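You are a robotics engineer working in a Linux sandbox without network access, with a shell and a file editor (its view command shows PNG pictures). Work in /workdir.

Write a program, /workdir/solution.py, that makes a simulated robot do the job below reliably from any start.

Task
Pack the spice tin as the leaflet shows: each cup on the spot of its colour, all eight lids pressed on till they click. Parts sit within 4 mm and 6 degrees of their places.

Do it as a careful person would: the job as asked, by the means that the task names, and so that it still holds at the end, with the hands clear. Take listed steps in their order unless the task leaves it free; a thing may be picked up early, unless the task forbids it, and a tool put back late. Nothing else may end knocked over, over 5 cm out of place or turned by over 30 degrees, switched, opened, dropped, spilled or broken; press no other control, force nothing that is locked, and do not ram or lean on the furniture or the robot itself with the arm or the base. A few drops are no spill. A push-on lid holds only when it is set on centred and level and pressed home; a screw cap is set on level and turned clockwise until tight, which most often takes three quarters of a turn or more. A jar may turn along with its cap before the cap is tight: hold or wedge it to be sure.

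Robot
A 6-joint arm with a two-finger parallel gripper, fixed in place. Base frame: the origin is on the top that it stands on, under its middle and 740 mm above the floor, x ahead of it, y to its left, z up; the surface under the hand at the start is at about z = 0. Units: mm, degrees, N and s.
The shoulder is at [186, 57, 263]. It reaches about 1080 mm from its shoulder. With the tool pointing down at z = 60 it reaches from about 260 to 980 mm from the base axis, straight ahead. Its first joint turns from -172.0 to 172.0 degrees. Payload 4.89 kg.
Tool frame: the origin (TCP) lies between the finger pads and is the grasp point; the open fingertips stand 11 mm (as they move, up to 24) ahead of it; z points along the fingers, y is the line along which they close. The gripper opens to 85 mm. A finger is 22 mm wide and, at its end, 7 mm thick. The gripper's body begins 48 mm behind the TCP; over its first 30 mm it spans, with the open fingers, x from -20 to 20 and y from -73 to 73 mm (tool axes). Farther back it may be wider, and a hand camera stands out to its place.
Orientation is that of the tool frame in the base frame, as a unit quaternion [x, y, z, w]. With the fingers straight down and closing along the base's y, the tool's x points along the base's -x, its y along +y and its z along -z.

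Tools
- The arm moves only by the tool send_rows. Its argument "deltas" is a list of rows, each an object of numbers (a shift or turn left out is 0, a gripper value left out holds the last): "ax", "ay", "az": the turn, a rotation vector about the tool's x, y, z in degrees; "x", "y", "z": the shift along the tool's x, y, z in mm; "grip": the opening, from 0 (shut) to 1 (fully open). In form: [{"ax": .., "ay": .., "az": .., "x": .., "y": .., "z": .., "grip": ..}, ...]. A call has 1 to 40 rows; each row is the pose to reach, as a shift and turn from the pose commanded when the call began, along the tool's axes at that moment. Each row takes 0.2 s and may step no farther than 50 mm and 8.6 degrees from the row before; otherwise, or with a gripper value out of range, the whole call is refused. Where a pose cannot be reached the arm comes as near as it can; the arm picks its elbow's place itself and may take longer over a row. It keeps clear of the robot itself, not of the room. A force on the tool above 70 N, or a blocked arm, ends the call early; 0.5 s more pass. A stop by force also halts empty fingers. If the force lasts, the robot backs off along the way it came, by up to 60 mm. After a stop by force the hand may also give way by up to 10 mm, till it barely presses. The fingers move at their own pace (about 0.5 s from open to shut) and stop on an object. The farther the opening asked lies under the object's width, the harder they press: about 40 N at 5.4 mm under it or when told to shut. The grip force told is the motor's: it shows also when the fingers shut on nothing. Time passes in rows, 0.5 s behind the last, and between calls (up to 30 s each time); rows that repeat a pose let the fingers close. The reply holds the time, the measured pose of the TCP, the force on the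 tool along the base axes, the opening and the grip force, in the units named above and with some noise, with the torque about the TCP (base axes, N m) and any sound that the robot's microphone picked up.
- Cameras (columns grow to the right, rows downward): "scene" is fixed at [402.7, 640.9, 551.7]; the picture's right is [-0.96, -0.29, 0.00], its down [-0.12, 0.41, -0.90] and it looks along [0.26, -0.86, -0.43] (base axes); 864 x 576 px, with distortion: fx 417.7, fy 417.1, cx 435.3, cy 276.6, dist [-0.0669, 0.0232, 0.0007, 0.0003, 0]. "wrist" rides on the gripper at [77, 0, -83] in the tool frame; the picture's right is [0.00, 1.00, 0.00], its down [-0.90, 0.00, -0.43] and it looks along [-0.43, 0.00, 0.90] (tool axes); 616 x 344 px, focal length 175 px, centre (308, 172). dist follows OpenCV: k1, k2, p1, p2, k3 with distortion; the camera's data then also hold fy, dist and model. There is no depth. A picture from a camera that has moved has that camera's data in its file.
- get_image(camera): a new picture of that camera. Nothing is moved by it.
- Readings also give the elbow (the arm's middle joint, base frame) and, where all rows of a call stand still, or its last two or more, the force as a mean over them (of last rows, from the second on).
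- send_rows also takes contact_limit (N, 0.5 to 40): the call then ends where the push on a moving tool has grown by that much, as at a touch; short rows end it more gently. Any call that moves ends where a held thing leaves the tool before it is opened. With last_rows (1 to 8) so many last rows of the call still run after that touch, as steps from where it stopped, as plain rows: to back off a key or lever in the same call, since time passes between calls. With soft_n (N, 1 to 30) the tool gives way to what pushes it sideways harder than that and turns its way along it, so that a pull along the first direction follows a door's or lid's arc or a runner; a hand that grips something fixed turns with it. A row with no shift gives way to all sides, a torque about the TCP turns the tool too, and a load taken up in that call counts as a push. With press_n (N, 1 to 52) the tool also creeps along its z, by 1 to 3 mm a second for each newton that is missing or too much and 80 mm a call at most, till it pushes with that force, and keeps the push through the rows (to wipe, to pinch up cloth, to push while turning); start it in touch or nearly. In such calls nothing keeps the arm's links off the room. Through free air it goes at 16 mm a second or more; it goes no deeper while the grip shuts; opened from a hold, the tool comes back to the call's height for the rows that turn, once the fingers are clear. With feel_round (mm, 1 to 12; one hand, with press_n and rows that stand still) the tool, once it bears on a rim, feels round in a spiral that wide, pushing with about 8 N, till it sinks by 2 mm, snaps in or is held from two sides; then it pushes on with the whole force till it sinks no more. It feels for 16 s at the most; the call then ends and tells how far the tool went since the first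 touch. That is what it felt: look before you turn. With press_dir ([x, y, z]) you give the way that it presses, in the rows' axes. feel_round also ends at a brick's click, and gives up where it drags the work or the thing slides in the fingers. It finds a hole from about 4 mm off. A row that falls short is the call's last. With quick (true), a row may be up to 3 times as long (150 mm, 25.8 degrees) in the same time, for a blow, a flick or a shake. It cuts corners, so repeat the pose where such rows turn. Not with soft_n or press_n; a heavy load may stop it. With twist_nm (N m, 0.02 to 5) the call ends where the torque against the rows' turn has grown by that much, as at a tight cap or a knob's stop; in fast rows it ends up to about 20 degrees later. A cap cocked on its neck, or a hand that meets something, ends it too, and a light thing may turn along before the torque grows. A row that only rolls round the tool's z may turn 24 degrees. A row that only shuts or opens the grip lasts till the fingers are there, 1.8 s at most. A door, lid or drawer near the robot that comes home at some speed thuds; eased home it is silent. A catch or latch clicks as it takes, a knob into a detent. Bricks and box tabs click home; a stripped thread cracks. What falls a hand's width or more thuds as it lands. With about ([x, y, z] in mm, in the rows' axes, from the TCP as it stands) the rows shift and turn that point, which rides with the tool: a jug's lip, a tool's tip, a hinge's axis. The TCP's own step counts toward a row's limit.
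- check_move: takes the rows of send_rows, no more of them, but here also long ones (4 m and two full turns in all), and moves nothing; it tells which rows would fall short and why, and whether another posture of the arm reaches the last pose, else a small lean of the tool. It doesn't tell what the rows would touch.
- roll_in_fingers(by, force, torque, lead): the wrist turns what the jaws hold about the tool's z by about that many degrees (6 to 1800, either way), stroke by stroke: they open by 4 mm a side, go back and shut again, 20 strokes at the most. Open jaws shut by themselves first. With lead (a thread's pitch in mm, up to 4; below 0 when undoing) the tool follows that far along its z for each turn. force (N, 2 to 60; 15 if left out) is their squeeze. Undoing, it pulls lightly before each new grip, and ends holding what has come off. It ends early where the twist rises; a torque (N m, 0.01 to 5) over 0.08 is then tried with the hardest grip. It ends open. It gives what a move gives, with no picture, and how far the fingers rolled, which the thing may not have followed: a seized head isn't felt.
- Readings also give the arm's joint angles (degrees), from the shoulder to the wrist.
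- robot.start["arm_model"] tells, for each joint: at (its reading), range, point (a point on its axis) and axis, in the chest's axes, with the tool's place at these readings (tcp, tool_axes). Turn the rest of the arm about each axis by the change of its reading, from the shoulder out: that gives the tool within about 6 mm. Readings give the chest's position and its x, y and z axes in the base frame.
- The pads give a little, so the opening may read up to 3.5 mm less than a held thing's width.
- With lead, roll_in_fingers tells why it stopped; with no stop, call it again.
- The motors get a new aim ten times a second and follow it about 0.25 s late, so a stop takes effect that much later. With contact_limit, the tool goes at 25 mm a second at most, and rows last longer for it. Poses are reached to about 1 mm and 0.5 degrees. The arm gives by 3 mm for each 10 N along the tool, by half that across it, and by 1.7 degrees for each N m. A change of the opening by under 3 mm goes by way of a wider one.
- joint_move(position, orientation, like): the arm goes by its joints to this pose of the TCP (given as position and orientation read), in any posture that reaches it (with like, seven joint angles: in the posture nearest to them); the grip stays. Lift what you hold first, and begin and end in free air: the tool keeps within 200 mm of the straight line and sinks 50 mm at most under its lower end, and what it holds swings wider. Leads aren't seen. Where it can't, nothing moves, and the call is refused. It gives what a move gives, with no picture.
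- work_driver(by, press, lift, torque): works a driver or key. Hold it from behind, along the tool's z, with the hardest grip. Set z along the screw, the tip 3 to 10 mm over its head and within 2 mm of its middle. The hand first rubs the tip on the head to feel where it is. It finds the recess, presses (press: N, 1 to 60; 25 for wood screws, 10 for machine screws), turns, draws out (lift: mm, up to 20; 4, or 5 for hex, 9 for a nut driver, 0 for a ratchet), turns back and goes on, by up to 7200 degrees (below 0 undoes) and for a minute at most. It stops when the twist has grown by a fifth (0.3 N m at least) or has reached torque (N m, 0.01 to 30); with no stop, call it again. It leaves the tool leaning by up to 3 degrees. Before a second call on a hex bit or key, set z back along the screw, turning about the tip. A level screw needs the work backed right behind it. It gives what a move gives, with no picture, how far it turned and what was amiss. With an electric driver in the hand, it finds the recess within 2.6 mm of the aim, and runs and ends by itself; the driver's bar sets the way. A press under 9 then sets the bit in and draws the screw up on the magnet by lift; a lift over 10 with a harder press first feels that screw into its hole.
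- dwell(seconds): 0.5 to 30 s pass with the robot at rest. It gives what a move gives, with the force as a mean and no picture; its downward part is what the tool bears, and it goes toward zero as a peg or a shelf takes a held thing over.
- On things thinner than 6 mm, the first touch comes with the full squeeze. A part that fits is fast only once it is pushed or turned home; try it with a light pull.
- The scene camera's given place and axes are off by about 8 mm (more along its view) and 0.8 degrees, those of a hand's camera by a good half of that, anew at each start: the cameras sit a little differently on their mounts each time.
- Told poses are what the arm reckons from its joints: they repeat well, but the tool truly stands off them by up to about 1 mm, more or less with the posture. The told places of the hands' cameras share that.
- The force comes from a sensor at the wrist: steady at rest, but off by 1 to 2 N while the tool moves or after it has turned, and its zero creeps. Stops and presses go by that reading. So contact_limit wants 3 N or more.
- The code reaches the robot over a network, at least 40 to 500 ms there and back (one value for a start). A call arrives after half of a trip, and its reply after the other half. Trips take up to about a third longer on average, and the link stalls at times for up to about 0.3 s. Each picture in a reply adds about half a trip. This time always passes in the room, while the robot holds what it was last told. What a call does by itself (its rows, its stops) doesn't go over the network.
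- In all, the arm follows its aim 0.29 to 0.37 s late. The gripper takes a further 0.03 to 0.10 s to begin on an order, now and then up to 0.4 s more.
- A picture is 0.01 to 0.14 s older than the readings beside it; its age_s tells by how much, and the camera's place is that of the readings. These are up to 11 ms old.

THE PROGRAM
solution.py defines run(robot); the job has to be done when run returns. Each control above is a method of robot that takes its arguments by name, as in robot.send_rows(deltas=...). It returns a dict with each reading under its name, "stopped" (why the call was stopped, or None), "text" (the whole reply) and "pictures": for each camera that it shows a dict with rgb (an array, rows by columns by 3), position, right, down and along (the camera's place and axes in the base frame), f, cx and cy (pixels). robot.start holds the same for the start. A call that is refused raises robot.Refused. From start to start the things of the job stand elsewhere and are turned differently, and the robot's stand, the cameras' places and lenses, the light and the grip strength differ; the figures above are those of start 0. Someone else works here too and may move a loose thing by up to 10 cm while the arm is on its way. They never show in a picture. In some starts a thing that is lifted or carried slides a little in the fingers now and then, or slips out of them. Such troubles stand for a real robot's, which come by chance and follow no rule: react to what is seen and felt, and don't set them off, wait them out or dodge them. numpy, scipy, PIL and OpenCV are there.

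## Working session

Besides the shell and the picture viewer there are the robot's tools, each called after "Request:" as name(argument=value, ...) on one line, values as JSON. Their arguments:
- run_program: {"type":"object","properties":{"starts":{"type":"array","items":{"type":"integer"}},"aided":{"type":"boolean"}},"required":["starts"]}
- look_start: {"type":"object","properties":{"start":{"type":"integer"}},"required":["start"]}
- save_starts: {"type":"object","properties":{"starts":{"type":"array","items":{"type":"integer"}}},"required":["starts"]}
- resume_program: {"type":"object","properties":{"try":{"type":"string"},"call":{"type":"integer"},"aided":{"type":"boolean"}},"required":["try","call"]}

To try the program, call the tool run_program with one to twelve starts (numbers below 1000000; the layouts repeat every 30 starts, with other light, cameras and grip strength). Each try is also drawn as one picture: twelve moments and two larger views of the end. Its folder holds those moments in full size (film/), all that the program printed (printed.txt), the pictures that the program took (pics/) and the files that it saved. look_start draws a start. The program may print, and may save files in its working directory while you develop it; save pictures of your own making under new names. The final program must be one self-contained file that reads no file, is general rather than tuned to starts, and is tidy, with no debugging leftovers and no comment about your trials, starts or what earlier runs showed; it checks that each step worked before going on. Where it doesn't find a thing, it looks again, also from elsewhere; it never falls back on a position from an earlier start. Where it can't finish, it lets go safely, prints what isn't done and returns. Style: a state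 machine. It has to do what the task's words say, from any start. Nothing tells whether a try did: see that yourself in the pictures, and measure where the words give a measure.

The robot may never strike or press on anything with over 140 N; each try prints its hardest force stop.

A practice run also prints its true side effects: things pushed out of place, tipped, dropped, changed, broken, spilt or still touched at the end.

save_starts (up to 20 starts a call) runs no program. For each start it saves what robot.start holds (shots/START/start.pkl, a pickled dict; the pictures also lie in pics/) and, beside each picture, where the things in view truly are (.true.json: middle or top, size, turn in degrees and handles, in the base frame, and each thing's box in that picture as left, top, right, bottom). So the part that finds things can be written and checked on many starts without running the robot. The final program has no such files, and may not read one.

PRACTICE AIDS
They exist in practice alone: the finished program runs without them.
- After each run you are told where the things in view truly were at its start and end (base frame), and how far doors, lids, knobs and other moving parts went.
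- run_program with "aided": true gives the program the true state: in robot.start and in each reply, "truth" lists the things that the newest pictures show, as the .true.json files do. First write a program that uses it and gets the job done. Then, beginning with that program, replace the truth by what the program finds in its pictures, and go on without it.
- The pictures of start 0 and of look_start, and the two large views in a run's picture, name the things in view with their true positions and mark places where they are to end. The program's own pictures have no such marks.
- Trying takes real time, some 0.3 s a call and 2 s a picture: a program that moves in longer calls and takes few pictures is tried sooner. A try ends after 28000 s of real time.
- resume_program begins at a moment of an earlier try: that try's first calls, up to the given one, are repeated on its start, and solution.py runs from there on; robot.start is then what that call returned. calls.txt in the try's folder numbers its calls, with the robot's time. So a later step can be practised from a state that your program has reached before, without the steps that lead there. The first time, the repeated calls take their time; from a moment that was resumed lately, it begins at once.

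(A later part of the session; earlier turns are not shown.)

```bash
cd /workdir; cat dev/p6_job.py
```

```text
# ---------------------------------------------------------------------------------------------
# Choosing a grasp
# ---------------------------------------------------------------------------------------------

HEADINGS = range(-WIDEST_HEADING, WIDEST_HEADING + 1, 10)
LEANS = (0, 8, 14, 18, 22, 26, 30, 35, 40, 45)
TIGHTEST = -1.5  # the least clearance that will do: the boxes round the fingers are a little too large


@dataclass
class Grasp:
    hold: Pose
    depth: float
    heading: float
    opening: float
    seat_heading: float


def heading_gaps(reach, room, hold, part, opening):
    """The hand's clearance when it holds a part at a pose, for each heading that the arm can take there."""
    points = hand_points(opening)
    poses = {heading: tool_pose(hold, part, heading) for heading in HEADINGS}
    return {heading: room.clearance(pose.outward(points)) for heading, pose in poses.items()
            if reach.allows(pose) and reach.allows(pose.raised(90.0))}


def pick_poses(reach, part, holds):
    """Headings and leans at which the arm can grip a part, with the tool's poses.

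    The tool leans no more than it must, unless the part is astray.
    """
    for heading in HEADINGS:
        for lean, hold in holds.items():
            pose = tool_pose(hold, part.pose, heading)
            if reach.allows(pose) and reach.allows(pose.raised(90.0)):
                yield heading, lean, pose
                if not part.astray:
                    break


def plan_grasp(reach, room, part, seat):
    """The grasp with room for the hand both where the part lies and at its seat, or None."""
    kind = part.kind
    hands = {gap: hand_points(kind.width + gap) for gap in (15.0, 6.0)}
    best, least = None, math.inf
    for depth, offset in itertools.product(kind.depths, (0.0, 3.0, -3.0, 6.0, -6.0) if kind is CUP else (0.0,)):
        holds = {lean: make_hold(kind, lean, offset, depth) for lean in LEANS}
        seats = {}
        for (heading, lean, pose), gap in itertools.product(pick_poses(reach, part, holds), hands):
            pick_cost = (0.08 * lean + 0.25 * abs(offset) + 0.2 * (kind.depths[0] - depth) + 0.004 * abs(heading)
                         + 0.15 * (15.0 - gap))
            here = room.clearance(pose.outward(hands[gap])) if pick_cost < least else -math.inf
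            if here < TIGHTEST or pick_cost + crampedness(here) > least:
                continue
            if lean not in seats:
                seats[lean] = heading_gaps(reach, room, holds[lean], seat, kind.width + kind.release_gap)
            for seat_heading, there in seats[lean].items():
                cost = pick_cost + crampedness(here) + crampedness(there) + turning_cost(heading, seat_heading)
                if cost < least:
                    best, least = Grasp(holds[lean], depth, heading, kind.width + gap, seat_heading), cost
    return best


def turning_cost(heading, other):
    return 0.0 if heading == other else 0.8 + 0.004 * abs(heading - other)


# ---------------------------------------------------------------------------------------------
# The job
# ---------------------------------------------------------------------------------------------

SURVEY_HEIGHT = 345.0
SIDES = (0.0, 100.0, -100.0)  # headings to look from
TRIES = 6


class GiveUp(Exception):
    """The job can't be finished."""


class Job:
    """The state machine. Each state is a method that returns the next state."""

    def __init__(self, robot):
        self.arm = Arm(robot)
        self.reach = Reach(robot.start)
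        self.rough_tin = self.scene = None
        self.kind = self.colour = self.spot = None  # the step in hand
        self.part = self.grasp = None
        self.hold = None  # the pose of the held part in the tool's frame
        self.gripped = None  # a picture of it, as it was gripped
        self.lost_at = None
        self.doubted = []  # the kinds and spots of packed parts that didn't show as seated
        self.clicks_before = 0
        self.tries = {}

    def run(self):
        state = self.find_tin
        try:
            while state:
                state = state()
        except (GiveUp, self.arm.robot.Refused) as reason:
            self.let_go()
            print(f"Not finished: {reason}. Still to do: {', '.join(self.undone()) or 'the last check'}.")
        else:
            print("The tin is packed: seven cups on their spots, and all eight lids clicked.")

    # -- Bookkeeping

    def steps_left(self):
        """The leaflet's steps that aren't done, each as a kind and a colour."""
        scene = self.scene
        steps = [(kind, colour) for kind in (CUP, LID) for colour in LEAFLET_ORDER
                 if not scene or scene.spot_of[colour] not in (scene.cups if kind is CUP else scene.lids)]
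        return steps + ([] if scene and scene.covered else [(COVER, None)])

    def undone(self):
        return [step_name(*step) for step in self.steps_left()]

    def tried(self, what):
        return self.tries.get((what, self.kind, self.spot), 0)

    def count(self, what, limit=TRIES):
        """Count one more try at `what` in the step in hand; give up after too many."""
        if self.tried(what) >= limit:
            during = f" ({step_name(self.kind, self.colour)})" if self.kind else ""
            raise GiveUp(f"{limit} tries to {what} were not enough{during}")
        self.tries[what, self.kind, self.spot] = self.tried(what) + 1
        return self.tried(what)

    def seat(self):
        return self.scene.seat(self.kind, self.spot)

    def pick_part(self):
        """The loose part that the step in hand needs, or None. One that lies astray comes first."""
        if self.kind is CUP:
            return self.scene.cup_of(self.colour)
        return min((thing for thing in self.scene.loose if thing.kind is self.kind), default=None,
                   key=lambda thing: (not thing.astray, flat_distance(thing.pose.point, self.arm.aim.point)))

    def still_held(self):
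        return self.arm.opening > self.kind.width - 6.0

    def height_over(self, pose):
        """How far the top of the held part is over a pose."""
        return self.arm.pose.outward(self.hold.point)[2] - pose.point[2]

    def gaps_at(self, pose):
        return heading_gaps(self.reach, self.scene.room(), self.hold, pose, self.kind.width + self.kind.release_gap)

    # -- Moving and looking

    def travel_height(self):
        """A height of the TCP at which all is cleared, even by a part that hangs at the fingertips."""
        if self.hold is None:
            return self.scene.highest() + 16.0 + fingertip(0.0)
        return self.scene.highest() + 5.0 + self.kind.height + fingertip(self.kind.width)

    def over(self, pose, rise=0.0):
        return pose.raised(self.travel_height() + rise - pose.point[2])

    def travel(self, goal):
        """Up and across to `goal`, which is high enough; an empty hand opens. False if the arm was stopped."""
        step, opening = (45.0, FULL_OPENING) if self.hold is None else (30.0, None)
        if not self.arm.rise_to(self.travel_height()):
            return False
        if not all(self.reach.allows(between(self.arm.aim, goal, share)) for share in (0.15, 0.3, 0.5, 0.7, 0.85)):
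            inward = np.r_[self.scene.tin.point[:2] - self.arm.aim.point[:2], 0.0]
            if not self.arm.move(Pose(self.arm.aim.point + 0.4 * inward, self.arm.aim.axes), step):
                return False
        return self.arm.move(goal, step, opening)

    def viewpoint(self, place, height, heading=0.0):
        """A pose of the tool over a place, or as near as the arm gets."""
        outward = place[:2] - self.reach.base[:2]
        for back, lean in itertools.product(range(0, 400, 20), LEANS[:6]):
            pose = Pose(np.r_[place[:2] - back * outward / np.linalg.norm(outward), height], tool_axes(heading, lean))
            if self.reach.allows(pose):
                return pose
        raise GiveUp("a place to look from is out of reach")

    def past_held(self, picture):
        """The picture without what the part in the fingers hides. A small lid is clear."""
        if self.hold is None or self.kind is LID:
            return picture
        pose = picture.tool.compose(self.hold)
        window = pose.outward(ring_points(COVER.rings[1:2])[0]) if self.kind is COVER else None
        return picture.masked([solid(self.kind, pose)], within=window)

    def follow_tin(self, view):
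        return self.scene.follow_tin(view, by_knobs=self.hold is not None and self.kind is COVER)

    def look_at_tin(self):
        """Look into the tin from over its middle, and from higher up if it isn't there. None if stopped."""
        for rise in (0.0, 0.0, 90.0, 0.0, 200.0, 0.0):
            before = self.scene.tin.point
            axes = self.arm.aim.axes if self.hold else tool_axes(heading_of(self.arm.aim.axes))
            ahead = turn_z(heading_of(axes)) @ (15.0 - 0.15 * rise * bool(self.hold), 0.0, 0.0)
            if not self.travel(self.over(Pose(before + ahead, axes), rise)):
                return None
            view = self.past_held(self.arm.look())
            found = self.follow_tin(view) or self.scene.refind_tin(view)
            if found and rise == 0.0 and flat_distance(before, self.scene.tin.point) < 15.0:
                return view
        raise GiveUp("the tin is not to be seen")

    def look_round(self, pose):
        """Go to a pose and take stock of the tin and the loose parts. Returns the picture."""
        self.travel(pose)
        picture = self.arm.look()
        if not self.scene.follow_tin(picture):
            self.scene.refind_tin(picture)
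        self.scene.take_stock(picture)
        return picture

    def look_from_sides(self, place):
        """Pictures of a place from close over it."""
        pictures = []
        for heading in SIDES:
            self.travel(self.viewpoint(place, max(self.travel_height(), place[2] + 50.0) + 10.0, heading))
            pictures.append(self.arm.look())
        return pictures

    def look_for_astray(self, picture):
        """If a part for the step in hand is missing and the picture shows one astray, see that from all sides."""
        top = self.scene.unknown_part(picture, self.kind) if self.scene.lacks(self.kind) else None
        if top is not None:
            self.scene.note_astray(self.look_from_sides(top), self.kind, top)

    def see_hold(self, picture):
        """Update how the part lies in the fingers. False if that is unsure, or far from how it was gripped."""
        if self.kind is CUP:
            hold = find_held_cup(picture, self.gripped, self.grasp.hold)
        else:
            hold = find_held_lid(picture, self.kind, self.hold)
        if hold is None:
            fit = fit_slid(picture.unmasked() if self.kind is CUP else picture, self.kind, self.grasp.hold)
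            self.hold = picture.tool.relative(fit.pose) if fit.support.mean() > 0.55 else self.hold
            return False
        self.hold = hold
        slide = self.grasp.hold.relative(hold)
        return np.linalg.norm(slide.point) < 0.4 * self.grasp.depth + 1.0 and slide.tilt < 10.0

    def lower_to_touch(self, goal, slow_from):
        """Come down from over `goal` till the held part touches. False if it never does."""
        return not (self.arm.move(goal.raised(self.arm.aim.point[2] - goal.point[2]), 20.0)
                    and self.arm.move(goal.raised(slow_from), 5.0, touch=6.0)
                    and self.arm.move(goal.raised(-slow_from / 2), 1.2, touch=4.0))

    def open_and_leave(self):
        """Open just enough, and leave straight up."""
        self.arm.grip(self.arm.opening + self.kind.release_gap)
        self.hold = None
        self.arm.move(self.arm.aim.raised(self.grasp.depth + 5.0), 7.0)

    def put_on_board(self):
        """Set the held part down on a free place. Returns its pose there, or None if that failed."""
        for place in self.scene.free_places(self.kind)[::3][:30]:
            gaps = self.gaps_at(place)
            heading = min(gaps, key=lambda h: crampedness(gaps[h]) + 0.004 * abs(h), default=None)
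            if heading is None or gaps[heading] < 2.0:
                continue
            goal = tool_pose(self.hold, place, heading)
            if not (self.arm.rise_to(self.travel_height() + 20.0) and self.travel(self.over(goal, 20.0))):
                return None
            if not self.lower_to_touch(goal, 20.0) or not self.still_held():
                return None
            if self.height_over(place) < 0.5 * self.grasp.depth + 4.0:
                self.open_and_leave()
                return place
            self.look_round(self.over(goal, 40.0))
        return None

    def let_go(self):
        """Put down what the fingers hold, and take the hand clear."""
        try:
            if self.hold and self.still_held() and self.put_on_board() is None and self.still_held():
                self.arm.move(self.arm.aim.raised(self.scene.board - self.arm.aim.point[2]), 3.0, touch=4.0)
                self.open_and_leave()
            self.park()
        except self.arm.robot.Refused as reason:
            print(f"The hand could not be taken clear: {reason}")

    # -- States: getting to know the table

    def find_tin(self):
        """Look down from high over the table till the tin is seen."""
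        self.count("find the tin")
        self.arm.rise_to(SURVEY_HEIGHT, 40.0)
        for bearing, distance in itertools.product((0, 30, -30), (650.0, 450.0, 850.0)):
            place = turn_z(bearing) @ (distance, 0.0, 0.0)
            self.arm.move(self.viewpoint(place, SURVEY_HEIGHT), 45.0, FULL_OPENING)
            self.rough_tin = find_empty_tin(self.arm.look(), place + 10.0 * UP, 300.0)
            if self.rough_tin:
                return self.calibrate_camera
        return self.find_tin

    def calibrate_camera(self):
        """Look at the tin from several sides, to learn how the camera sits and what colour each spot has."""
        pictures, tins = [], []
        for heading, lean, ahead, rise in ((0, 0, 20, 230), (0, 0, 20, 105), (0, 25, -15, 105), (0, -25, 45, 105),
                                           (-100, 0, 20, 105), (100, 0, 20, 105)):
            pose = Pose(self.rough_tin.point + turn_z(heading) @ (ahead, 0.0, rise), tool_axes(heading, lean))
            if self.reach.allows(pose) and self.arm.move(pose, 45.0):
                picture = self.arm.look()
                tin = find_empty_tin(picture, self.rough_tin.point, 45.0)
                if tin:
                    pictures.append(picture)
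                    tins.append(tin)
        if len(pictures) < 5:
            return self.find_tin
        mount, tin, worst = calibrate(pictures, tins)
        if worst > 0.6:
            return self.find_tin
        self.arm.mount, self.scene = mount, Scene(tin, pictures[1:])
        self.scene.take_stock(pictures[0])
        return self.survey

    def survey(self):
        """Look round the tin for the loose parts: for all at first, later for one that is missing."""
        rounds = self.count("find the loose parts", 3)
        scene, height = self.scene, (190.0, 150.0, 230.0)[rounds - 1]
        outward = np.r_[scene.tin.point[:2] - self.reach.base[:2], 0.0]
        outward /= np.linalg.norm(outward)
        stations = ((260, 0), (-190, 0), (30, 130), (330, 130), (-190, 150), (0, 0), (330, -70), (-190, -70))
        for visited, (ahead, aside) in enumerate(stations, 1):
            place = scene.tin.point + ahead * outward + aside * np.cross(UP, outward)
            picture = self.look_round(self.viewpoint(place, max(scene.board + height, self.travel_height())))
            if rounds > 1:
                self.look_for_astray(picture)
            if self.pick_part() if self.kind else visited >= 2 and not any(map(scene.lacks, (CUP, LID, COVER))):
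                break
        scene.ground = scene.covered_ground()
        return self.choose_step

    # -- States: one step of the leaflet

    def choose_step(self):
        if not self.steps_left():
            return self.park
        self.kind, self.colour = self.steps_left()[0]
        self.spot = self.scene.spot_of.get(self.colour, 0)
        return self.locate if self.lost_at is None else self.search

    def locate(self):
        """Go over the part and see that it is there."""
        self.count("reach the part", 4 * TRIES)
        self.part = self.pick_part()
        if self.part is None:
            return self.survey
        self.grasp = plan_grasp(self.reach, self.scene.room(self.part), self.part, self.seat())
        expected = self.part.pose
        if self.grasp is None:
            self.count("find room to grip the part", 3)
            self.look_round(self.viewpoint(expected.point, self.travel_height() + 40.0))
            return self.locate
        if not self.travel(self.over(tool_pose(self.grasp.hold, expected, self.grasp.heading))):
            return self.locate
        self.part.grain = math.inf
        self.scene.take_stock(self.arm.look())
        if self.pick_part() is not self.part or flat_distance(self.part.pose.point, expected.point) > 6.0:
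            return self.locate
        return self.take

    def take(self):
        """Look once more from close by, come down round the part and shut the fingers."""
        self.count("grip the part", 2 * TRIES)
        part, grasp = self.part, self.grasp
        goal = tool_pose(grasp.hold, part.pose, grasp.heading)
        upward = UP - goal.axes[2, 1] * goal.axes[:, 1]  # as steep as the planes of the finger pads allow
        if not self.arm.move(Pose(goal.point + (grasp.depth + 12.0) * upward, goal.axes), 20.0, grasp.opening):
            return self.locate
        fit = fit_standing(self.arm.look(), self.kind, part.pose)
        if fit.support.min() < 0.45 or flat_distance(fit.pose.point, part.pose.point) > 3.5:
            self.scene.loose.remove(part)
            self.look_round(self.viewpoint(part.pose.point, self.travel_height() + 40.0))
            return self.locate
        part.pose = Pose((fit.pose.point + part.pose.point) / 2, part.pose.axes)
        if not self.arm.move(tool_pose(grasp.hold, part.pose, grasp.heading), 4.0, touch=6.0):
            return self.locate
        self.arm.grip(0.0)
        if abs(self.arm.opening - self.kind.width) > 4.0:
            self.arm.grip(grasp.opening)
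            return self.locate
        self.scene.loose.remove(part)
        self.hold = grasp.hold
        self.gripped = self.arm.look() if self.kind is CUP else None
        return self.carry

    def carry(self):
        """Lift the part and bring it over its seat."""
        self.count("carry the part", 4 * TRIES)
        arrived = self.travel(self.over(tool_pose(self.hold, self.seat(), self.grasp.seat_heading)))
        if not self.still_held():
            return self.recover
        return self.line_up if arrived else self.carry

    def line_up(self):
        """See how the part lies in the fingers and where its seat is."""
        picture, before = self.arm.look(), self.seat().point
        if not self.see_hold(picture):
            if self.tried("set the part aside") < 2:
                return self.set_aside
            self.hold = self.grasp.hold
        view = self.past_held(picture)
        if not self.follow_tin(view):
            view = self.look_at_tin()
            if view is None:
                return self.carry
        if self.kind is LID:
            self.scene.measure_cup(view, self.spot)
        gaps = self.gaps_at(self.seat())
        heading = min(gaps, key=lambda h: crampedness(gaps[h]) + 2.0 * turning_cost(h, self.grasp.seat_heading),
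                      default=None)
        if heading is None or gaps[heading] < TIGHTEST:
            return self.set_aside
        if heading != self.grasp.seat_heading or flat_distance(before, self.seat().point) > 4.0:
            self.grasp.seat_heading = heading
            return self.carry
        return self.set_down

    def set_down(self):
        """Lower the part till it touches, and see that it touched at its seat."""
        attempt = self.count("seat the part", 2 * TRIES)
        shift = turn_z(120.0 * attempt) @ (1.5, 0.0, 0.0) * (attempt > 3)
        self.clicks_before = self.arm.clicks
        goal = tool_pose(self.hold, Pose(self.seat().point + shift), self.grasp.seat_heading)
        touched = self.lower_to_touch(goal, 10.0)
        if not self.still_held():
            return self.recover
        if touched and abs(self.height_over(self.seat())) < (2.6 if self.kind is CUP else 3.5):
            return self.release if self.kind is CUP else self.press
        if self.kind is not CUP and self.arm.clicks > self.clicks_before:
            return self.press
        return self.set_aside if attempt % 3 == 0 else self.carry

    def press(self):
        """Press the lid straight down, harder each time, till it clicks."""
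        for force in (14.0, 20.0, 27.0):
            self.arm.move(self.arm.aim.raised(-5.0 - 0.5 * force), 1.2, touch=force)
            if self.arm.clicks > self.clicks_before:
                return self.release
        return self.set_aside if self.count("press the lid on") % 2 == 0 else self.carry

    def release(self):
        self.open_and_leave()
        self.scene.mark_packed(self.kind, self.spot)
        return self.check

    def check(self):
        """See that the part is in its place, and that no open cup was knocked out of its own."""
        scene = self.scene
        self.count("check the part", 2 * TRIES)
        if scene.covered:
            view = self.arm.look() if self.travel(self.over(self.arm.aim)) else None
        else:
            view = self.look_at_tin()
        if view is None:
            return self.check
        open_spots = set(scene.cups) - scene.lids
        parts = {(self.kind, self.spot)} | {(CUP, spot) for spot in open_spots}
        self.doubted = [part for part in parts if not scene.shows_home([view], *part)]
        for spot in open_spots:
            scene.measure_cup(view, spot)
        return self.check_again if self.doubted else self.choose_step

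    def park(self):
        """Take the hand well clear."""
        self.arm.move(self.arm.aim.raised(120.0), 40.0)
        return None

    # -- States: troubles

    def set_aside(self):
        """The part lies badly in the fingers: put it on the board, to grip it anew."""
        self.count("set the part aside")
        place = self.put_on_board()
        if place is None:
            return self.set_aside if self.still_held() else self.recover
        self.look_round(self.viewpoint(place.point, self.travel_height() + 40.0))
        return self.locate

    def check_again(self):
        """Look from all sides at each doubted part. One that is not at its seat is to be packed anew."""
        scene = self.scene
        for kind, spot in self.doubted:
            seat = scene.seat(kind, spot).point
            if not scene.shows_home(self.look_from_sides(seat), kind, spot):
                scene.mark_unpacked(kind, spot)
                self.lost_at = seat
        return self.choose_step

    def recover(self):
        """The part has left the fingers."""
        self.count("hold on to the part", 2 * TRIES)
        self.hold, self.lost_at = None, self.arm.pose.point
        return self.search

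    def search(self):
        """Look for a lost part where it was last, and in the tin. A cup may have fallen right into its well."""
        for place, heading in itertools.product((self.lost_at, self.scene.tin.point), SIDES):
            self.look_for_astray(self.look_round(self.viewpoint(place, self.travel_height() + 40.0, heading)))
            if not self.scene.lacks(self.kind):
                break
        self.lost_at, part = None, self.pick_part()
        if self.kind is CUP and part and self.scene.is_home(CUP, self.spot, part.pose):
            self.scene.loose.remove(part)
            self.scene.mark_packed(CUP, self.spot)
            return self.check
        return self.locate


def step_name(kind, colour):
    return {CUP: f"the {colour} cup", LID: f"the lid of the {colour} cup", COVER: "the large lid"}[kind]


def run(robot):
    Job(robot).run()
```

```bash
cd /workdir; cat dev/p5_scene.py
```

```text
# ---------------------------------------------------------------------------------------------
# What is known of the table
# ---------------------------------------------------------------------------------------------

@dataclass(eq=False)
class Thing:
    """A loose part, as it was last seen."""
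    kind: Kind
    pose: Pose
    grain: float = math.inf  # the size of a pixel in the picture that gave the pose
    colour_costs: np.ndarray = None
    astray: bool = False  # it doesn't stand level on the board


class Scene:
    """The tin, what is packed in it and the loose parts round it."""

    def __init__(self, tin, pictures):
        self.tin = tin
        self.board = tin.point[2] - TIN_FLOOR
        self.white, self.spot_of = name_spots(pictures, tin)
        self.ground = circle(tin.point, TIN_RADIUS)  # points that are known to lie over the board
        self.loose = []
        self.cups = {}  # spot: the place of the cup's middle on the tin's floor
        self.lids = set()  # the spots whose lids have clicked
        self.covered = False

    def seat(self, kind, spot):
        """Where the top of a part is to end."""
        middle = self.cups[spot] if kind is LID else SPOTS[spot].offset
        return Pose(self.tin.outward((*middle, kind.seat)))

    def cup_solids(self, tin):
        return [solid(CUP, Pose(tin.outward((*middle, CUP.seat)))) for middle in self.cups.values()]

    def highest(self):
        tin = self.tin.point[2] + (COVER.seat if self.covered else TIN_RIM.height)
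        return max([tin] + [thing.pose.point[2] + thing.kind.radius * math.sin(math.radians(thing.pose.tilt))
                            for thing in self.loose])

    def parts(self, without=None):
        """The kind and the top of each part that is loose or in the tin."""
        return ([(thing.kind, thing.pose.point) for thing in self.loose if thing is not without]
                + [(CUP, self.tin.outward((*middle, CUP.seat))) for middle in self.cups.values()]
                + [(LID, self.seat(LID, spot).point) for spot in self.lids])

    def lacks(self, kind):
        """Whether a part of this kind is neither packed nor known to lie anywhere."""
        known = sum(other is kind for other, _ in self.parts())
        return known + self.covered < 1 if kind is COVER else known < len(SPOTS)

    def room(self, without=None):
        columns = [(*top[:2], radius, top[2] - depth)
                   for kind, top in self.parts(without) for radius, depth in kind.columns]
        return Room(columns, self.tin, ConvexHull(self.covered_ground()[:, :2]).equations, self.board)

    def covered_ground(self):
        """Points round the ground that the tin and the parts stand on or have stood on."""
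        return np.vstack([self.ground, circle(self.tin.point, TIN_RADIUS)]
                         + [circle(thing.pose.point, thing.kind.radius) for thing in self.loose])

    def free_places(self, kind):
        """Poses on the board with room for a part: roomy ones near the tin first."""
        low, high = self.ground[:, :2].min(axis=0), self.ground[:, :2].max(axis=0)
        places = np.array(list(itertools.product(*(np.arange(a, b, 10.0) for a, b in zip(low, high)))))
        edges = ConvexHull(self.ground[:, :2]).equations
        places = places[(places @ edges[:, :2].T + edges[:, 2]).max(axis=1) < 8.0 - kind.radius]
        others = [(self.tin.point, TIN_RADIUS)] + [(thing.pose.point, thing.kind.radius) for thing in self.loose]
        gaps = np.array([np.linalg.norm(places - point[:2], axis=1) - radius - kind.radius for point, radius in others])
        order = np.argsort(0.02 * gaps[0] - np.minimum(gaps.min(axis=0), 30.0))
        return [Pose(np.r_[places[k], self.board + kind.height]) for k in order if gaps[:, k].min() > 10.0]

    def cup_of(self, colour):
        """The loose cup of this colour, or None."""
        cups = [thing for thing in self.loose if thing.kind is CUP]
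        wanted = [k for k, name in enumerate(LEAFLET_ORDER) if self.spot_of[name] not in self.cups]
        costs = np.array([thing.colour_costs[wanted] for thing in cups]).reshape(len(cups), len(wanted))
        return next((cups[row] for row, column in zip(*linear_sum_assignment(costs))
                     if LEAFLET_ORDER[wanted[column]] == colour
                     and costs[row, column] < cups[row].colour_costs.min() + 0.1), None)

    # -- Loose parts

    def take_stock(self, picture):
        """Bring the list of the parts that stand on the board up to date with what a picture shows."""
        span = min(1.1 * (picture.camera.point[2] - self.board), 330.0)
        view = picture.masked([tin_solid(self.tin)])
        for kind in (CUP, COVER, LID):
            centre = np.r_[picture.tool.point[:2], self.board + kind.height]
            seen = [self.note(view, kind, pose) for pose in find_standing(view, kind, centre, span)]
            for thing in [thing for thing in self.loose if thing.kind is kind and thing not in seen]:
                if not thing.astray and self.in_plain_view(view, thing):
                    fit = fit_standing(view, kind, thing.pose)
                    if fit.support.min() > 0.6 and flat_distance(fit.pose.point, thing.pose.point) < 5.0:
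                        self.note(view, kind, fit.pose)
                    else:
                        self.loose.remove(thing)

    def note(self, view, kind, pose):
        """Enter a standing part in the list, and return its entry; None if the sighting is of no use."""
        grain = view.grain(pose.point)
        costs = cup_colour_costs(view, pose.point, self.white) if kind is CUP else None
        if grain > 2.4 or flat_distance(pose.point, self.tin.point) < TIN_RADIUS:
            return None
        if kind is CUP and (costs is None or costs.min() > 0.3):
            return None
        thing = next((other for other in self.loose
                      if other.kind is kind and flat_distance(other.pose.point, pose.point) < 15.0), None)
        if thing is None:
            if kind is LID and any(other.kind is CUP and flat_distance(other.pose.point, pose.point) < 50.0
                                   for other in self.loose):
                return None
            thing = Thing(kind, pose)
            self.loose.append(thing)
        if grain < 1.3 * thing.grain or flat_distance(thing.pose.point, pose.point) > 3.0 * grain:
            thing.pose, thing.grain, thing.colour_costs, thing.astray = pose, grain, costs, False
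        return thing

    def unknown_part(self, picture, kind):
        """The top of a part of this kind that shows but isn't known, or None. A lid's edge is like a cup's rim."""
        known = [top for other, top in self.parts() if other is kind]
        known += [top + LID.rings[1].height * UP for other, top in self.parts() if other is LID and kind is CUP]
        for top in find_leaning(picture, kind, np.r_[picture.tool.point[:2], self.board + kind.height], 130.0):
            apart = [np.linalg.norm(picture.project(top) - picture.project(other)) for other in known]
            if picture.grain(top) < 1.3 and min(apart, default=math.inf) * picture.grain(top) > 12.0:
                return top
        return None

    def note_astray(self, pictures, kind, top):
        """Enter a part that leans, or lies in the tin or on another part, if pictures from several sides show it."""
        fit = fit_from_sides(pictures, kind, top)
        facing = max(pictures, key=lambda picture: fit.pose.inward(picture.camera.point)[2])
        costs = cup_colour_costs(facing, fit.pose.point, self.white) if kind is CUP else None
        if fit.support.min() > 0.5 and (kind is not CUP or costs is not None):
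            self.loose.append(Thing(kind, fit.pose, facing.grain(top), costs, astray=True))

    def in_plain_view(self, view, thing):
        taller = [solid(CUP, other.pose) for other in self.loose if other.kind is CUP and thing.kind is not CUP]
        outline = view.project(thing.pose.outward(ring_points(thing.kind.rings)[0]))
        return view.grain(thing.pose.point) <= 1.6 and view.masked(taller).shows(outline).mean() > 0.9

    # -- The tin and what is in it

    def mark_packed(self, kind, spot):
        if kind is CUP:
            self.cups[spot] = SPOTS[spot].offset
        elif kind is LID:
            self.lids.add(spot)
        else:
            self.covered = True

    def mark_unpacked(self, kind, spot):
        if kind is CUP:
            del self.cups[spot]
        elif kind is LID:
            self.lids.remove(spot)
        else:
            self.covered = False

    def follow_tin(self, view, by_knobs=False):
        """Update the tin's pose by its rim, or by the small lids' knobs. False if it is not where it was."""
        if by_knobs:
            knobs = [Ring(LID.rings[0].radius, LID.seat, "step", middle, 24) for middle in self.cups.values()]
            fit = fit_rings(view, knobs, self.tin, (2, 2, 0.3, 0, 0, 1), (3.0, 1.5))
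            if np.sum((fit.support > 0.55) & (fit.in_view > 0.6)) < 3:
                return False
        else:
            fit = fit_rings(view, (TIN_RIM,), self.tin, (3, 3, 0.3, 0, 0, 0))
            if fit.support[0] < 0.65 or fit.in_view[0] < 0.18:
                return False
            free = [ring for spot, ring in enumerate(SPOTS) if spot not in self.cups]
            cups = [replace(CUP.rings[0], height=CUP.seat, offset=middle, count=32) for middle in self.cups.values()]
            if len(free) > 2:
                view = floor_view(view, fit.pose, self.cup_solids(fit.pose))
            fit = fit_rings(view, free if len(free) > 2 else cups, fit.pose, (0.1, 0.1, 0.1, 0, 0, 0.5), (3.0, 1.5))
        self.tin = Pose(np.r_[fit.pose.point[:2], self.board + TIN_FLOOR], fit.pose.axes)
        return True

    def refind_tin(self, view):
        """Find the tin after it was moved. False if it doesn't show."""
        for middle in find_rims(view, self.tin.point, 150.0):
            turn = wheel_turn(view, middle, with_cups=bool(self.cups))
            if turn is not None:
                poses = [Pose(middle, turn_z(turn + 60 * k)) for k in range(6)]
                self.tin = min(poses, key=lambda pose: self.colour_misfit(view, pose))
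                return self.follow_tin(view)
        return False

    def colour_misfit(self, view, tin):
        """How badly the colours of the spots and the spices agree with this pose of the tin."""
        floor = floor_view(view, tin, self.cup_solids(tin))
        misfits = []
        for k, colour in enumerate(LEAFLET_ORDER):
            spot = self.spot_of[colour]
            if spot in self.cups:
                seen, shades = view.colour(circle(spot_place(tin, spot, CUP.seat - 2), 16.0)), SPICE_SHADES
            else:
                seen, shades = floor.colour(disc(spot_place(tin, spot), 15.0)), SPOT_SHADES
            if seen is not None:
                misfits.append(shade_costs(seen, self.white, shades)[k])
        return np.mean(misfits) if misfits else math.inf

    def is_home(self, kind, spot, pose):
        """Whether a part at this pose is level and at its seat."""
        seat = self.seat(kind, spot).point
        return (flat_distance(pose.point, seat) < 4.5 and abs(pose.point[2] - seat[2]) < 3.0
                and pose.tilt < (2.0 if kind is COVER else 5.0))

    def shows_home(self, pictures, kind, spot):
        """Whether the pictures show the part of a spot at its seat."""
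        fit = fit_views(pictures, kind.rings, self.seat(kind, spot), (3, 3, 2, 3, 3, 0), (4.0, 2.5, 1.5))
        return fit.support.mean() > 0.55 and self.is_home(kind, spot, fit.pose)

    def measure_cup(self, view, spot):
        """Update where a seated cup stands in its well."""
        seat = self.seat(CUP, spot)
        fit = fit_standing(view, CUP, seat)
        if fit.support[0] > 0.7 and flat_distance(fit.pose.point, seat.point) < 2.5:
            self.cups[spot] = tuple(self.tin.inward(fit.pose.point)[:2])
```

```bash
cd /workdir; cat dev/p1_shapes.py dev/p2_vision.py
```

```text
"""Pack the spice tin as its leaflet shows.

The hand's camera finds the parts by their round edges. The job runs as a state machine: each part
is located, grasped, carried, lined up, seated, let go and then checked in a new picture.
Units are mm, degrees and N; places are in the robot's base frame.
"""
import itertools
import math
from dataclasses import dataclass, field, replace

import cv2
import numpy as np
from scipy.ndimage import gaussian_filter1d, maximum_filter
from scipy.optimize import least_squares, linear_sum_assignment
from scipy.spatial import ConvexHull
from scipy.spatial.transform import Rotation

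UP = np.array([0.0, 0.0, 1.0])
LEAFLET_ORDER = ("white", "green", "red", "yellow", "orange", "blue", "black")


# ---------------------------------------------------------------------------------------------
# Shapes
# ---------------------------------------------------------------------------------------------

@dataclass(frozen=True)
class Ring:
    """A round edge of a part, placed from the part's reference point."""
    radius: float
    height: float
    look: str  # "line": thin and bright; "step": any change of colour; "pale": paler inside
    offset: tuple = (0.0, 0.0)
    count: int = 64


@dataclass(frozen=True)
class Kind:
    """A kind of loose part. Its reference point is the middle of its top."""
    name: str
    rings: tuple
    height: float
    radius: float
    columns: tuple  # (radius, depth under the top) of the upright cylinders that enclose it
    width: float  # where it is gripped
    depths: tuple  # how far under its top the fingertips may go, the surest grip first
    release_gap: float  # how much the fingers open to let it go
    seat: float  # height of its top over the tin's floor, when it is home


CUP = Kind("cup", (Ring(28.1, 0.0, "line"),),
           height=36.4, radius=29.2, columns=((29.2, 0.0),), width=58.0, depths=(24.0, 21.0, 17.0, 15.0),
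           release_gap=5.5, seat=35.8)
LID = Kind("small lid", (Ring(7.85, 0.0, "step", count=32), Ring(29.4, -14.0, "pale")),
           height=20.0, radius=29.5, columns=((8.0, 0.0), (29.5, 14.0)), width=15.5, depths=(12.0,),
           release_gap=12.0, seat=51.0)
COVER = Kind("large lid",
             (Ring(14.7, 0.0, "step", count=32), Ring(77.55, -20.8, "step"), Ring(98.75, -20.8, "step")),
             height=35.5, radius=102.0, columns=((15.0, 0.0), (102.0, 20.5)), width=30.0, depths=(18.0,),
             release_gap=14.0, seat=81.0)

# The tin's reference point is the middle of its floor. Spot 0 is the middle one.
TIN_RIM = Ring(95.9, 55.5, "line", count=120)
TIN_RADIUS, TIN_INNER_RADIUS, TIN_FLOOR = 98.0, 94.5, 4.7
SPOT_PITCH, SPOT_RADIUS, WELL_DEPTH = 62.3, 21.75, 6.0
SPOTS = tuple(Ring(SPOT_RADIUS, 0.0, "step", offset, 40) for offset in [(0.0, 0.0)] + [
    (SPOT_PITCH * math.cos(k * math.pi / 3), SPOT_PITCH * math.sin(k * math.pi / 3)) for k in range(6)])
CUP_FOOT_RADIUS, SPICE_DEPTH = 24.5, 8.0

FULL_OPENING = 85.0


def turn_z(degrees):
    return Rotation.from_euler("z", degrees, degrees=True).as_matrix()


def turn_by(vector):
    return Rotation.from_rotvec(vector, degrees=True).as_matrix()


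def angle_between(axes, others):
    return math.degrees(Rotation.from_matrix(axes.T @ others).magnitude())


def circle(centre, radius, count=24):
    angles = np.arange(count) * (2 * math.pi / count)
    return np.asarray(centre) + radius * np.c_[np.cos(angles), np.sin(angles), np.zeros(count)]


def flat_distance(a, b):
    return math.hypot(a[0] - b[0], a[1] - b[1])


@dataclass(frozen=True)
class Pose:
    point: np.ndarray
    axes: np.ndarray = field(default_factory=lambda: np.eye(3))

    def outward(self, local):
        return self.point + np.asarray(local) @ self.axes.T

    def inward(self, points):
        return (np.asarray(points) - self.point) @ self.axes

    def compose(self, inner):
        """The pose that `inner`, given in this pose's frame, has outside it."""
        return Pose(self.outward(inner.point), self.axes @ inner.axes)

    def relative(self, other):
        """The pose that `other` has in this pose's frame."""
        return Pose(self.inward(other.point), self.axes.T @ other.axes)

    def nudged(self, change):
        """Shifted by change[:3] and turned about its point by change[3:]."""
        return Pose(self.point + change[:3], turn_by(change[3:]) @ self.axes)

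    def raised(self, rise):
        return Pose(self.point + rise * UP, self.axes)

    @property
    def tilt(self):
        return math.degrees(math.acos(np.clip(self.axes[2, 2], -1.0, 1.0)))


def fingertip(opening):
    """How far the fingertips stand ahead of the TCP; the fingers swing on links 57.5 mm long."""
    return math.sqrt(57.5 ** 2 - (opening / 2 - 5.5) ** 2) - 33.0


def finger_boxes(opening):
    """Boxes (x range, y range, z range; tool frame) that enclose the fingers and the palm."""
    half, tip = opening / 2, fingertip(opening)
    side = [((-11, 11), (half, half + 8), (tip - 38, tip)),
            ((-8, 8), (half, half + 14), (tip - 38, tip - 18)),
            ((-13, 13), (half, half + 22), (tip - 52, tip - 39)),
            ((-15, 15), (half + 2, half + 34), (tip - 85, tip - 49))]
    other = [(x, (-y[1], -y[0]), z) for x, y, z in side]
    return side + other + [((-20, 20), (-38, 38), (-90, -56)), ((-38, 38), (-38, 38), (-130, -72))]


# ---------------------------------------------------------------------------------------------
# Pictures and round edges
# ---------------------------------------------------------------------------------------------

class Picture:
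    """A picture of the hand's camera, with a mask of the pixels that show the room."""

    def __init__(self, data, mount, tool, opening):
        self.rgb = np.asarray(data["rgb"], np.float32)[..., :3]
        self.f = float(data["f"])
        self.middle = np.array([data["cx"], data["cy"]], float) - 0.5
        self.told = Pose(np.array(data["position"], float), np.c_[data["right"], data["down"], data["along"]])
        self.tool = tool
        self.remount(mount)
        self.whole = np.zeros(self.rgb.shape[:2], np.uint8)
        self.whole[2:-2, 2:-2] = 1
        self.clear = self.whole
        for box in finger_boxes(opening):
            self.hide(tool.outward(list(itertools.product(*box))))

    def remount(self, mount):
        """Correct the told camera pose by a shift and a turn along the camera's own axes."""
        self.camera = Pose(self.told.outward(mount[:3]), self.told.axes @ turn_by(mount[3:]))

    def project(self, points):
        seen = self.camera.inward(points)
        return self.middle + self.f * seen[..., :2] / np.maximum(seen[..., 2:], 1.0)

    def outline(self, points):
        """The mask of the convex hull of these points."""
        mask = np.zeros_like(self.clear)
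        corners = np.clip(self.project(points), -4000, 4000).round().astype(np.int32)
        cv2.fillConvexPoly(mask, cv2.convexHull(corners), 1)
        return mask

    def hide(self, points):
        self.clear = self.clear & (1 - cv2.dilate(self.outline(points), np.ones((3, 3), np.uint8)))

    def masked(self, hidden=(), within=None):
        """A copy in which solids (each a set of points) are hidden, and all outside `within`."""
        twin = object.__new__(Picture)
        twin.__dict__.update(self.__dict__)
        for solid in hidden:
            twin.hide(solid)
        if within is not None:
            twin.clear = twin.clear & cv2.erode(self.outline(within), np.ones((5, 5), np.uint8))
        return twin

    def unmasked(self):
        """A copy for things between the fingers, which the fingers don't hide."""
        twin = self.masked()
        twin.clear = self.whole
        return twin

    def sample(self, pixels):
        """Colours at an array (rows, columns, 2) of pixels."""
        return cv2.remap(self.rgb, pixels.astype(np.float32), None, cv2.INTER_CUBIC,
                         borderMode=cv2.BORDER_REPLICATE)

    def shows(self, pixels):
        rows, columns = self.clear.shape
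        index = np.clip(np.rint(pixels), 0, (columns - 1, rows - 1)).astype(int)
        return self.clear[index[..., 1], index[..., 0]] > 0

    def colour(self, points):
        """The median colour at those points that are in view, or None if they are few."""
        pixels = self.project(points)
        pixels = pixels[self.shows(pixels)]
        return np.median(self.sample(pixels[None])[0], axis=0) if len(pixels) >= 0.3 * len(points) else None

    def grain(self, point):
        """The size of a pixel at this point."""
        return max(self.camera.inward(point)[2], 1.0) / self.f


def ring_points(rings):
    """Points on the rings and their outward directions (part frame), and the ring of each."""
    outward = np.vstack([circle((0, 0, 0), 1.0, ring.count) for ring in rings])
    owner = np.repeat(np.arange(len(rings)), [ring.count for ring in rings])
    centres = np.array([(*ring.offset, ring.height) for ring in rings])[owner]
    return centres + outward * np.array([ring.radius for ring in rings])[owner, None], outward, owner


def edge_strength(profiles, look, pitch):
    """How much each place along colour profiles (running outward) looks like the edge."""
    if look == "line":
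        pale = (profiles.min(axis=2) + profiles.mean(axis=2)) / 2
        return -gaussian_filter1d(pale, 1.0 / pitch, axis=1, order=2, mode="nearest") / pitch ** 2
    slope = gaussian_filter1d(profiles, 0.7 / pitch, axis=1, order=1, mode="nearest") / pitch
    if look == "pale":
        return -2.0 * slope[..., 2]
    return np.linalg.norm(slope, axis=2)


@dataclass
class Edges:
    """Edge pixels found beside a part's rings, with the ring points that they belong to."""
    local: np.ndarray
    pixels: np.ndarray
    normals: np.ndarray
    owner: np.ndarray
    in_view: np.ndarray  # for each ring, how many of its points could be looked at

    def misses(self, picture, pose):
        return np.sum((picture.project(pose.outward(self.local)) - self.pixels) * self.normals, axis=1)


def find_edges(picture, rings, pose, reach):
    """Look across each ring, up to `reach` pixels either way, for its edge."""
    pitch, weakest = 0.25, 5.0
    local, outward, owner = ring_points(rings)
    pixels = picture.project(pose.outward(local))
    along = picture.project(pose.outward(local + 0.1 * np.cross(UP, outward))) - pixels
    normals = np.c_[along[:, 1], -along[:, 0]] / (np.linalg.norm(along, axis=1)[:, None] + 1e-9)
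    normals *= np.sign(np.sum(normals * (picture.project(pose.outward(local + outward)) - pixels), axis=1))[:, None]
    steps = np.arange(-reach - 3, reach + 3.01, pitch)
    lines = pixels[:, None] + normals[:, None] * steps[:, None]
    in_view = picture.shows(lines[:, np.abs(steps) <= 2]).all(axis=1)
    profiles = picture.sample(lines)
    strength = np.zeros(lines.shape[:2])
    for k, ring in enumerate(rings):
        strength[owner == k] = edge_strength(profiles[owner == k], ring.look, pitch)
    peaks = (strength >= np.roll(strength, 1, 1)) & (strength > np.roll(strength, -1, 1)) & (strength > weakest)
    peaks &= (np.abs(steps) <= reach) & picture.shows(lines)
    best = np.argmax(peaks * np.sqrt(np.abs(strength)) * np.exp(-0.5 * (steps / reach) ** 2), axis=1)
    rows = np.flatnonzero(in_view & peaks.any(axis=1))
    before, at, after = (strength[rows, best[rows] + k] for k in (-1, 0, 1))
    shift = steps[best[rows]] + pitch * 0.5 * (before - after) / np.minimum(before - 2 * at + after, -1e-6)
    return Edges(local[rows], pixels[rows] + normals[rows] * shift[:, None], normals[rows], owner[rows],
                 np.bincount(owner[in_view], minlength=len(rings)))


@dataclass
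class Fit:
    pose: Pose
    support: np.ndarray  # for each ring, the share of its points in view that lie on an edge
    in_view: np.ndarray  # for each ring, the share of its points that are in view


def fit_views(pictures, rings, guess, slack, reaches):
    """The pose near `guess` that puts the rings on their edges in all the pictures.

    `slack` tells how far the pose may be from the guess: three shifts and three turns.
    """
    def edges_at(change, reach):
        return [find_edges(picture, rings, guess.nudged(change), reach) for picture in pictures]

    def misses_at(change, found):
        return np.concatenate([edges.misses(picture, guess.nudged(change)) for picture, edges in zip(pictures, found)])

    stiffness = np.maximum(np.asarray(slack, float), 1e-4) ** -2
    change = np.zeros(6)
    for reach in reaches:
        found = edges_at(change, reach)
        if sum(len(edges.local) for edges in found) < 8:
            break
        for softness in (reach / 2, reach / 4, 0.35):
            misses = misses_at(change, found)
            slopes = np.column_stack([misses_at(change + 0.01 * unit, found) - misses for unit in np.eye(6)]) / 0.01
            weighted = slopes.T / (1 + (misses / softness) ** 2)
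            change -= np.linalg.solve(weighted @ slopes + np.diag(stiffness), weighted @ misses + stiffness * change)
    found = edges_at(change, 3.0)
    owners = np.concatenate([edges.owner for edges in found])
    hits = np.bincount(owners[np.abs(misses_at(change, found)) < 0.9], minlength=len(rings))
    in_view = sum(edges.in_view for edges in found)
    return Fit(guess.nudged(change), hits / np.maximum(in_view, 6),
               in_view / [ring.count * len(pictures) for ring in rings])


def fit_rings(picture, rings, guess, slack, reaches=(4.0, 2.5, 1.5)):
    return fit_views([picture], rings, guess, slack, reaches)


def search_rings(picture, rings, centre, span, least=0.25, most=12):
    """Places within `span` of `centre`, at its height, where level rings are outlined; best first."""
    cell = float(np.clip(0.8 * (picture.camera.point[2] - centre[2]) / picture.f, 0.8, 1.6))
    inner = int(span / cell)
    total = 0.0
    for ring in rings:
        band = max(1.2 * cell, 0.025 * ring.radius) + (0.8 if ring.look == "line" else 0.0)
        pad = int((ring.radius + band) / cell) + 2
        line = np.arange(-inner - pad, inner + pad + 1) * cell
        x, y = np.meshgrid(line, line)
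        pixels = picture.project(np.dstack([x, y, np.full_like(x, ring.height)]) + centre)
        plan = cv2.GaussianBlur(picture.sample(pixels), (0, 0), 0.8)
        seen = picture.shows(pixels).astype(np.float32)
        gx, gy = (cv2.Sobel(plan, cv2.CV_32F, *order, scale=1 / 8) for order in ((1, 0), (0, 1)))
        cosine, sine = (gx * gx - gy * gy).sum(axis=2), 2 * (gx * gy).sum(axis=2)
        gain = seen / ((gx * gx + gy * gy).sum(axis=2) + (12.0 if ring.look == "pale" else 60.0))
        x, y = np.meshgrid(*[np.arange(-pad, pad + 1) * cell] * 2)
        hoop = (np.abs(np.hypot(x, y) - ring.radius) <= band).astype(np.float32)
        hoop /= hoop.sum()
        angle = 2 * np.arctan2(y, x).astype(np.float32)
        score = (cv2.filter2D(cosine * gain, -1, hoop * np.cos(angle))
                 + cv2.filter2D(sine * gain, -1, hoop * np.sin(angle)))
        total = total + (score / np.maximum(cv2.filter2D(seen, -1, hoop), 0.6))[pad:-pad, pad:-pad] / len(rings)
    rows, columns = np.nonzero((total == maximum_filter(total, int(16 / cell))) & (total > least))
    order = np.argsort(-total[rows, columns])[:most]
    return [centre + cell * np.array([columns[k] - inner, rows[k] - inner, 0.0]) for k in order]
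```

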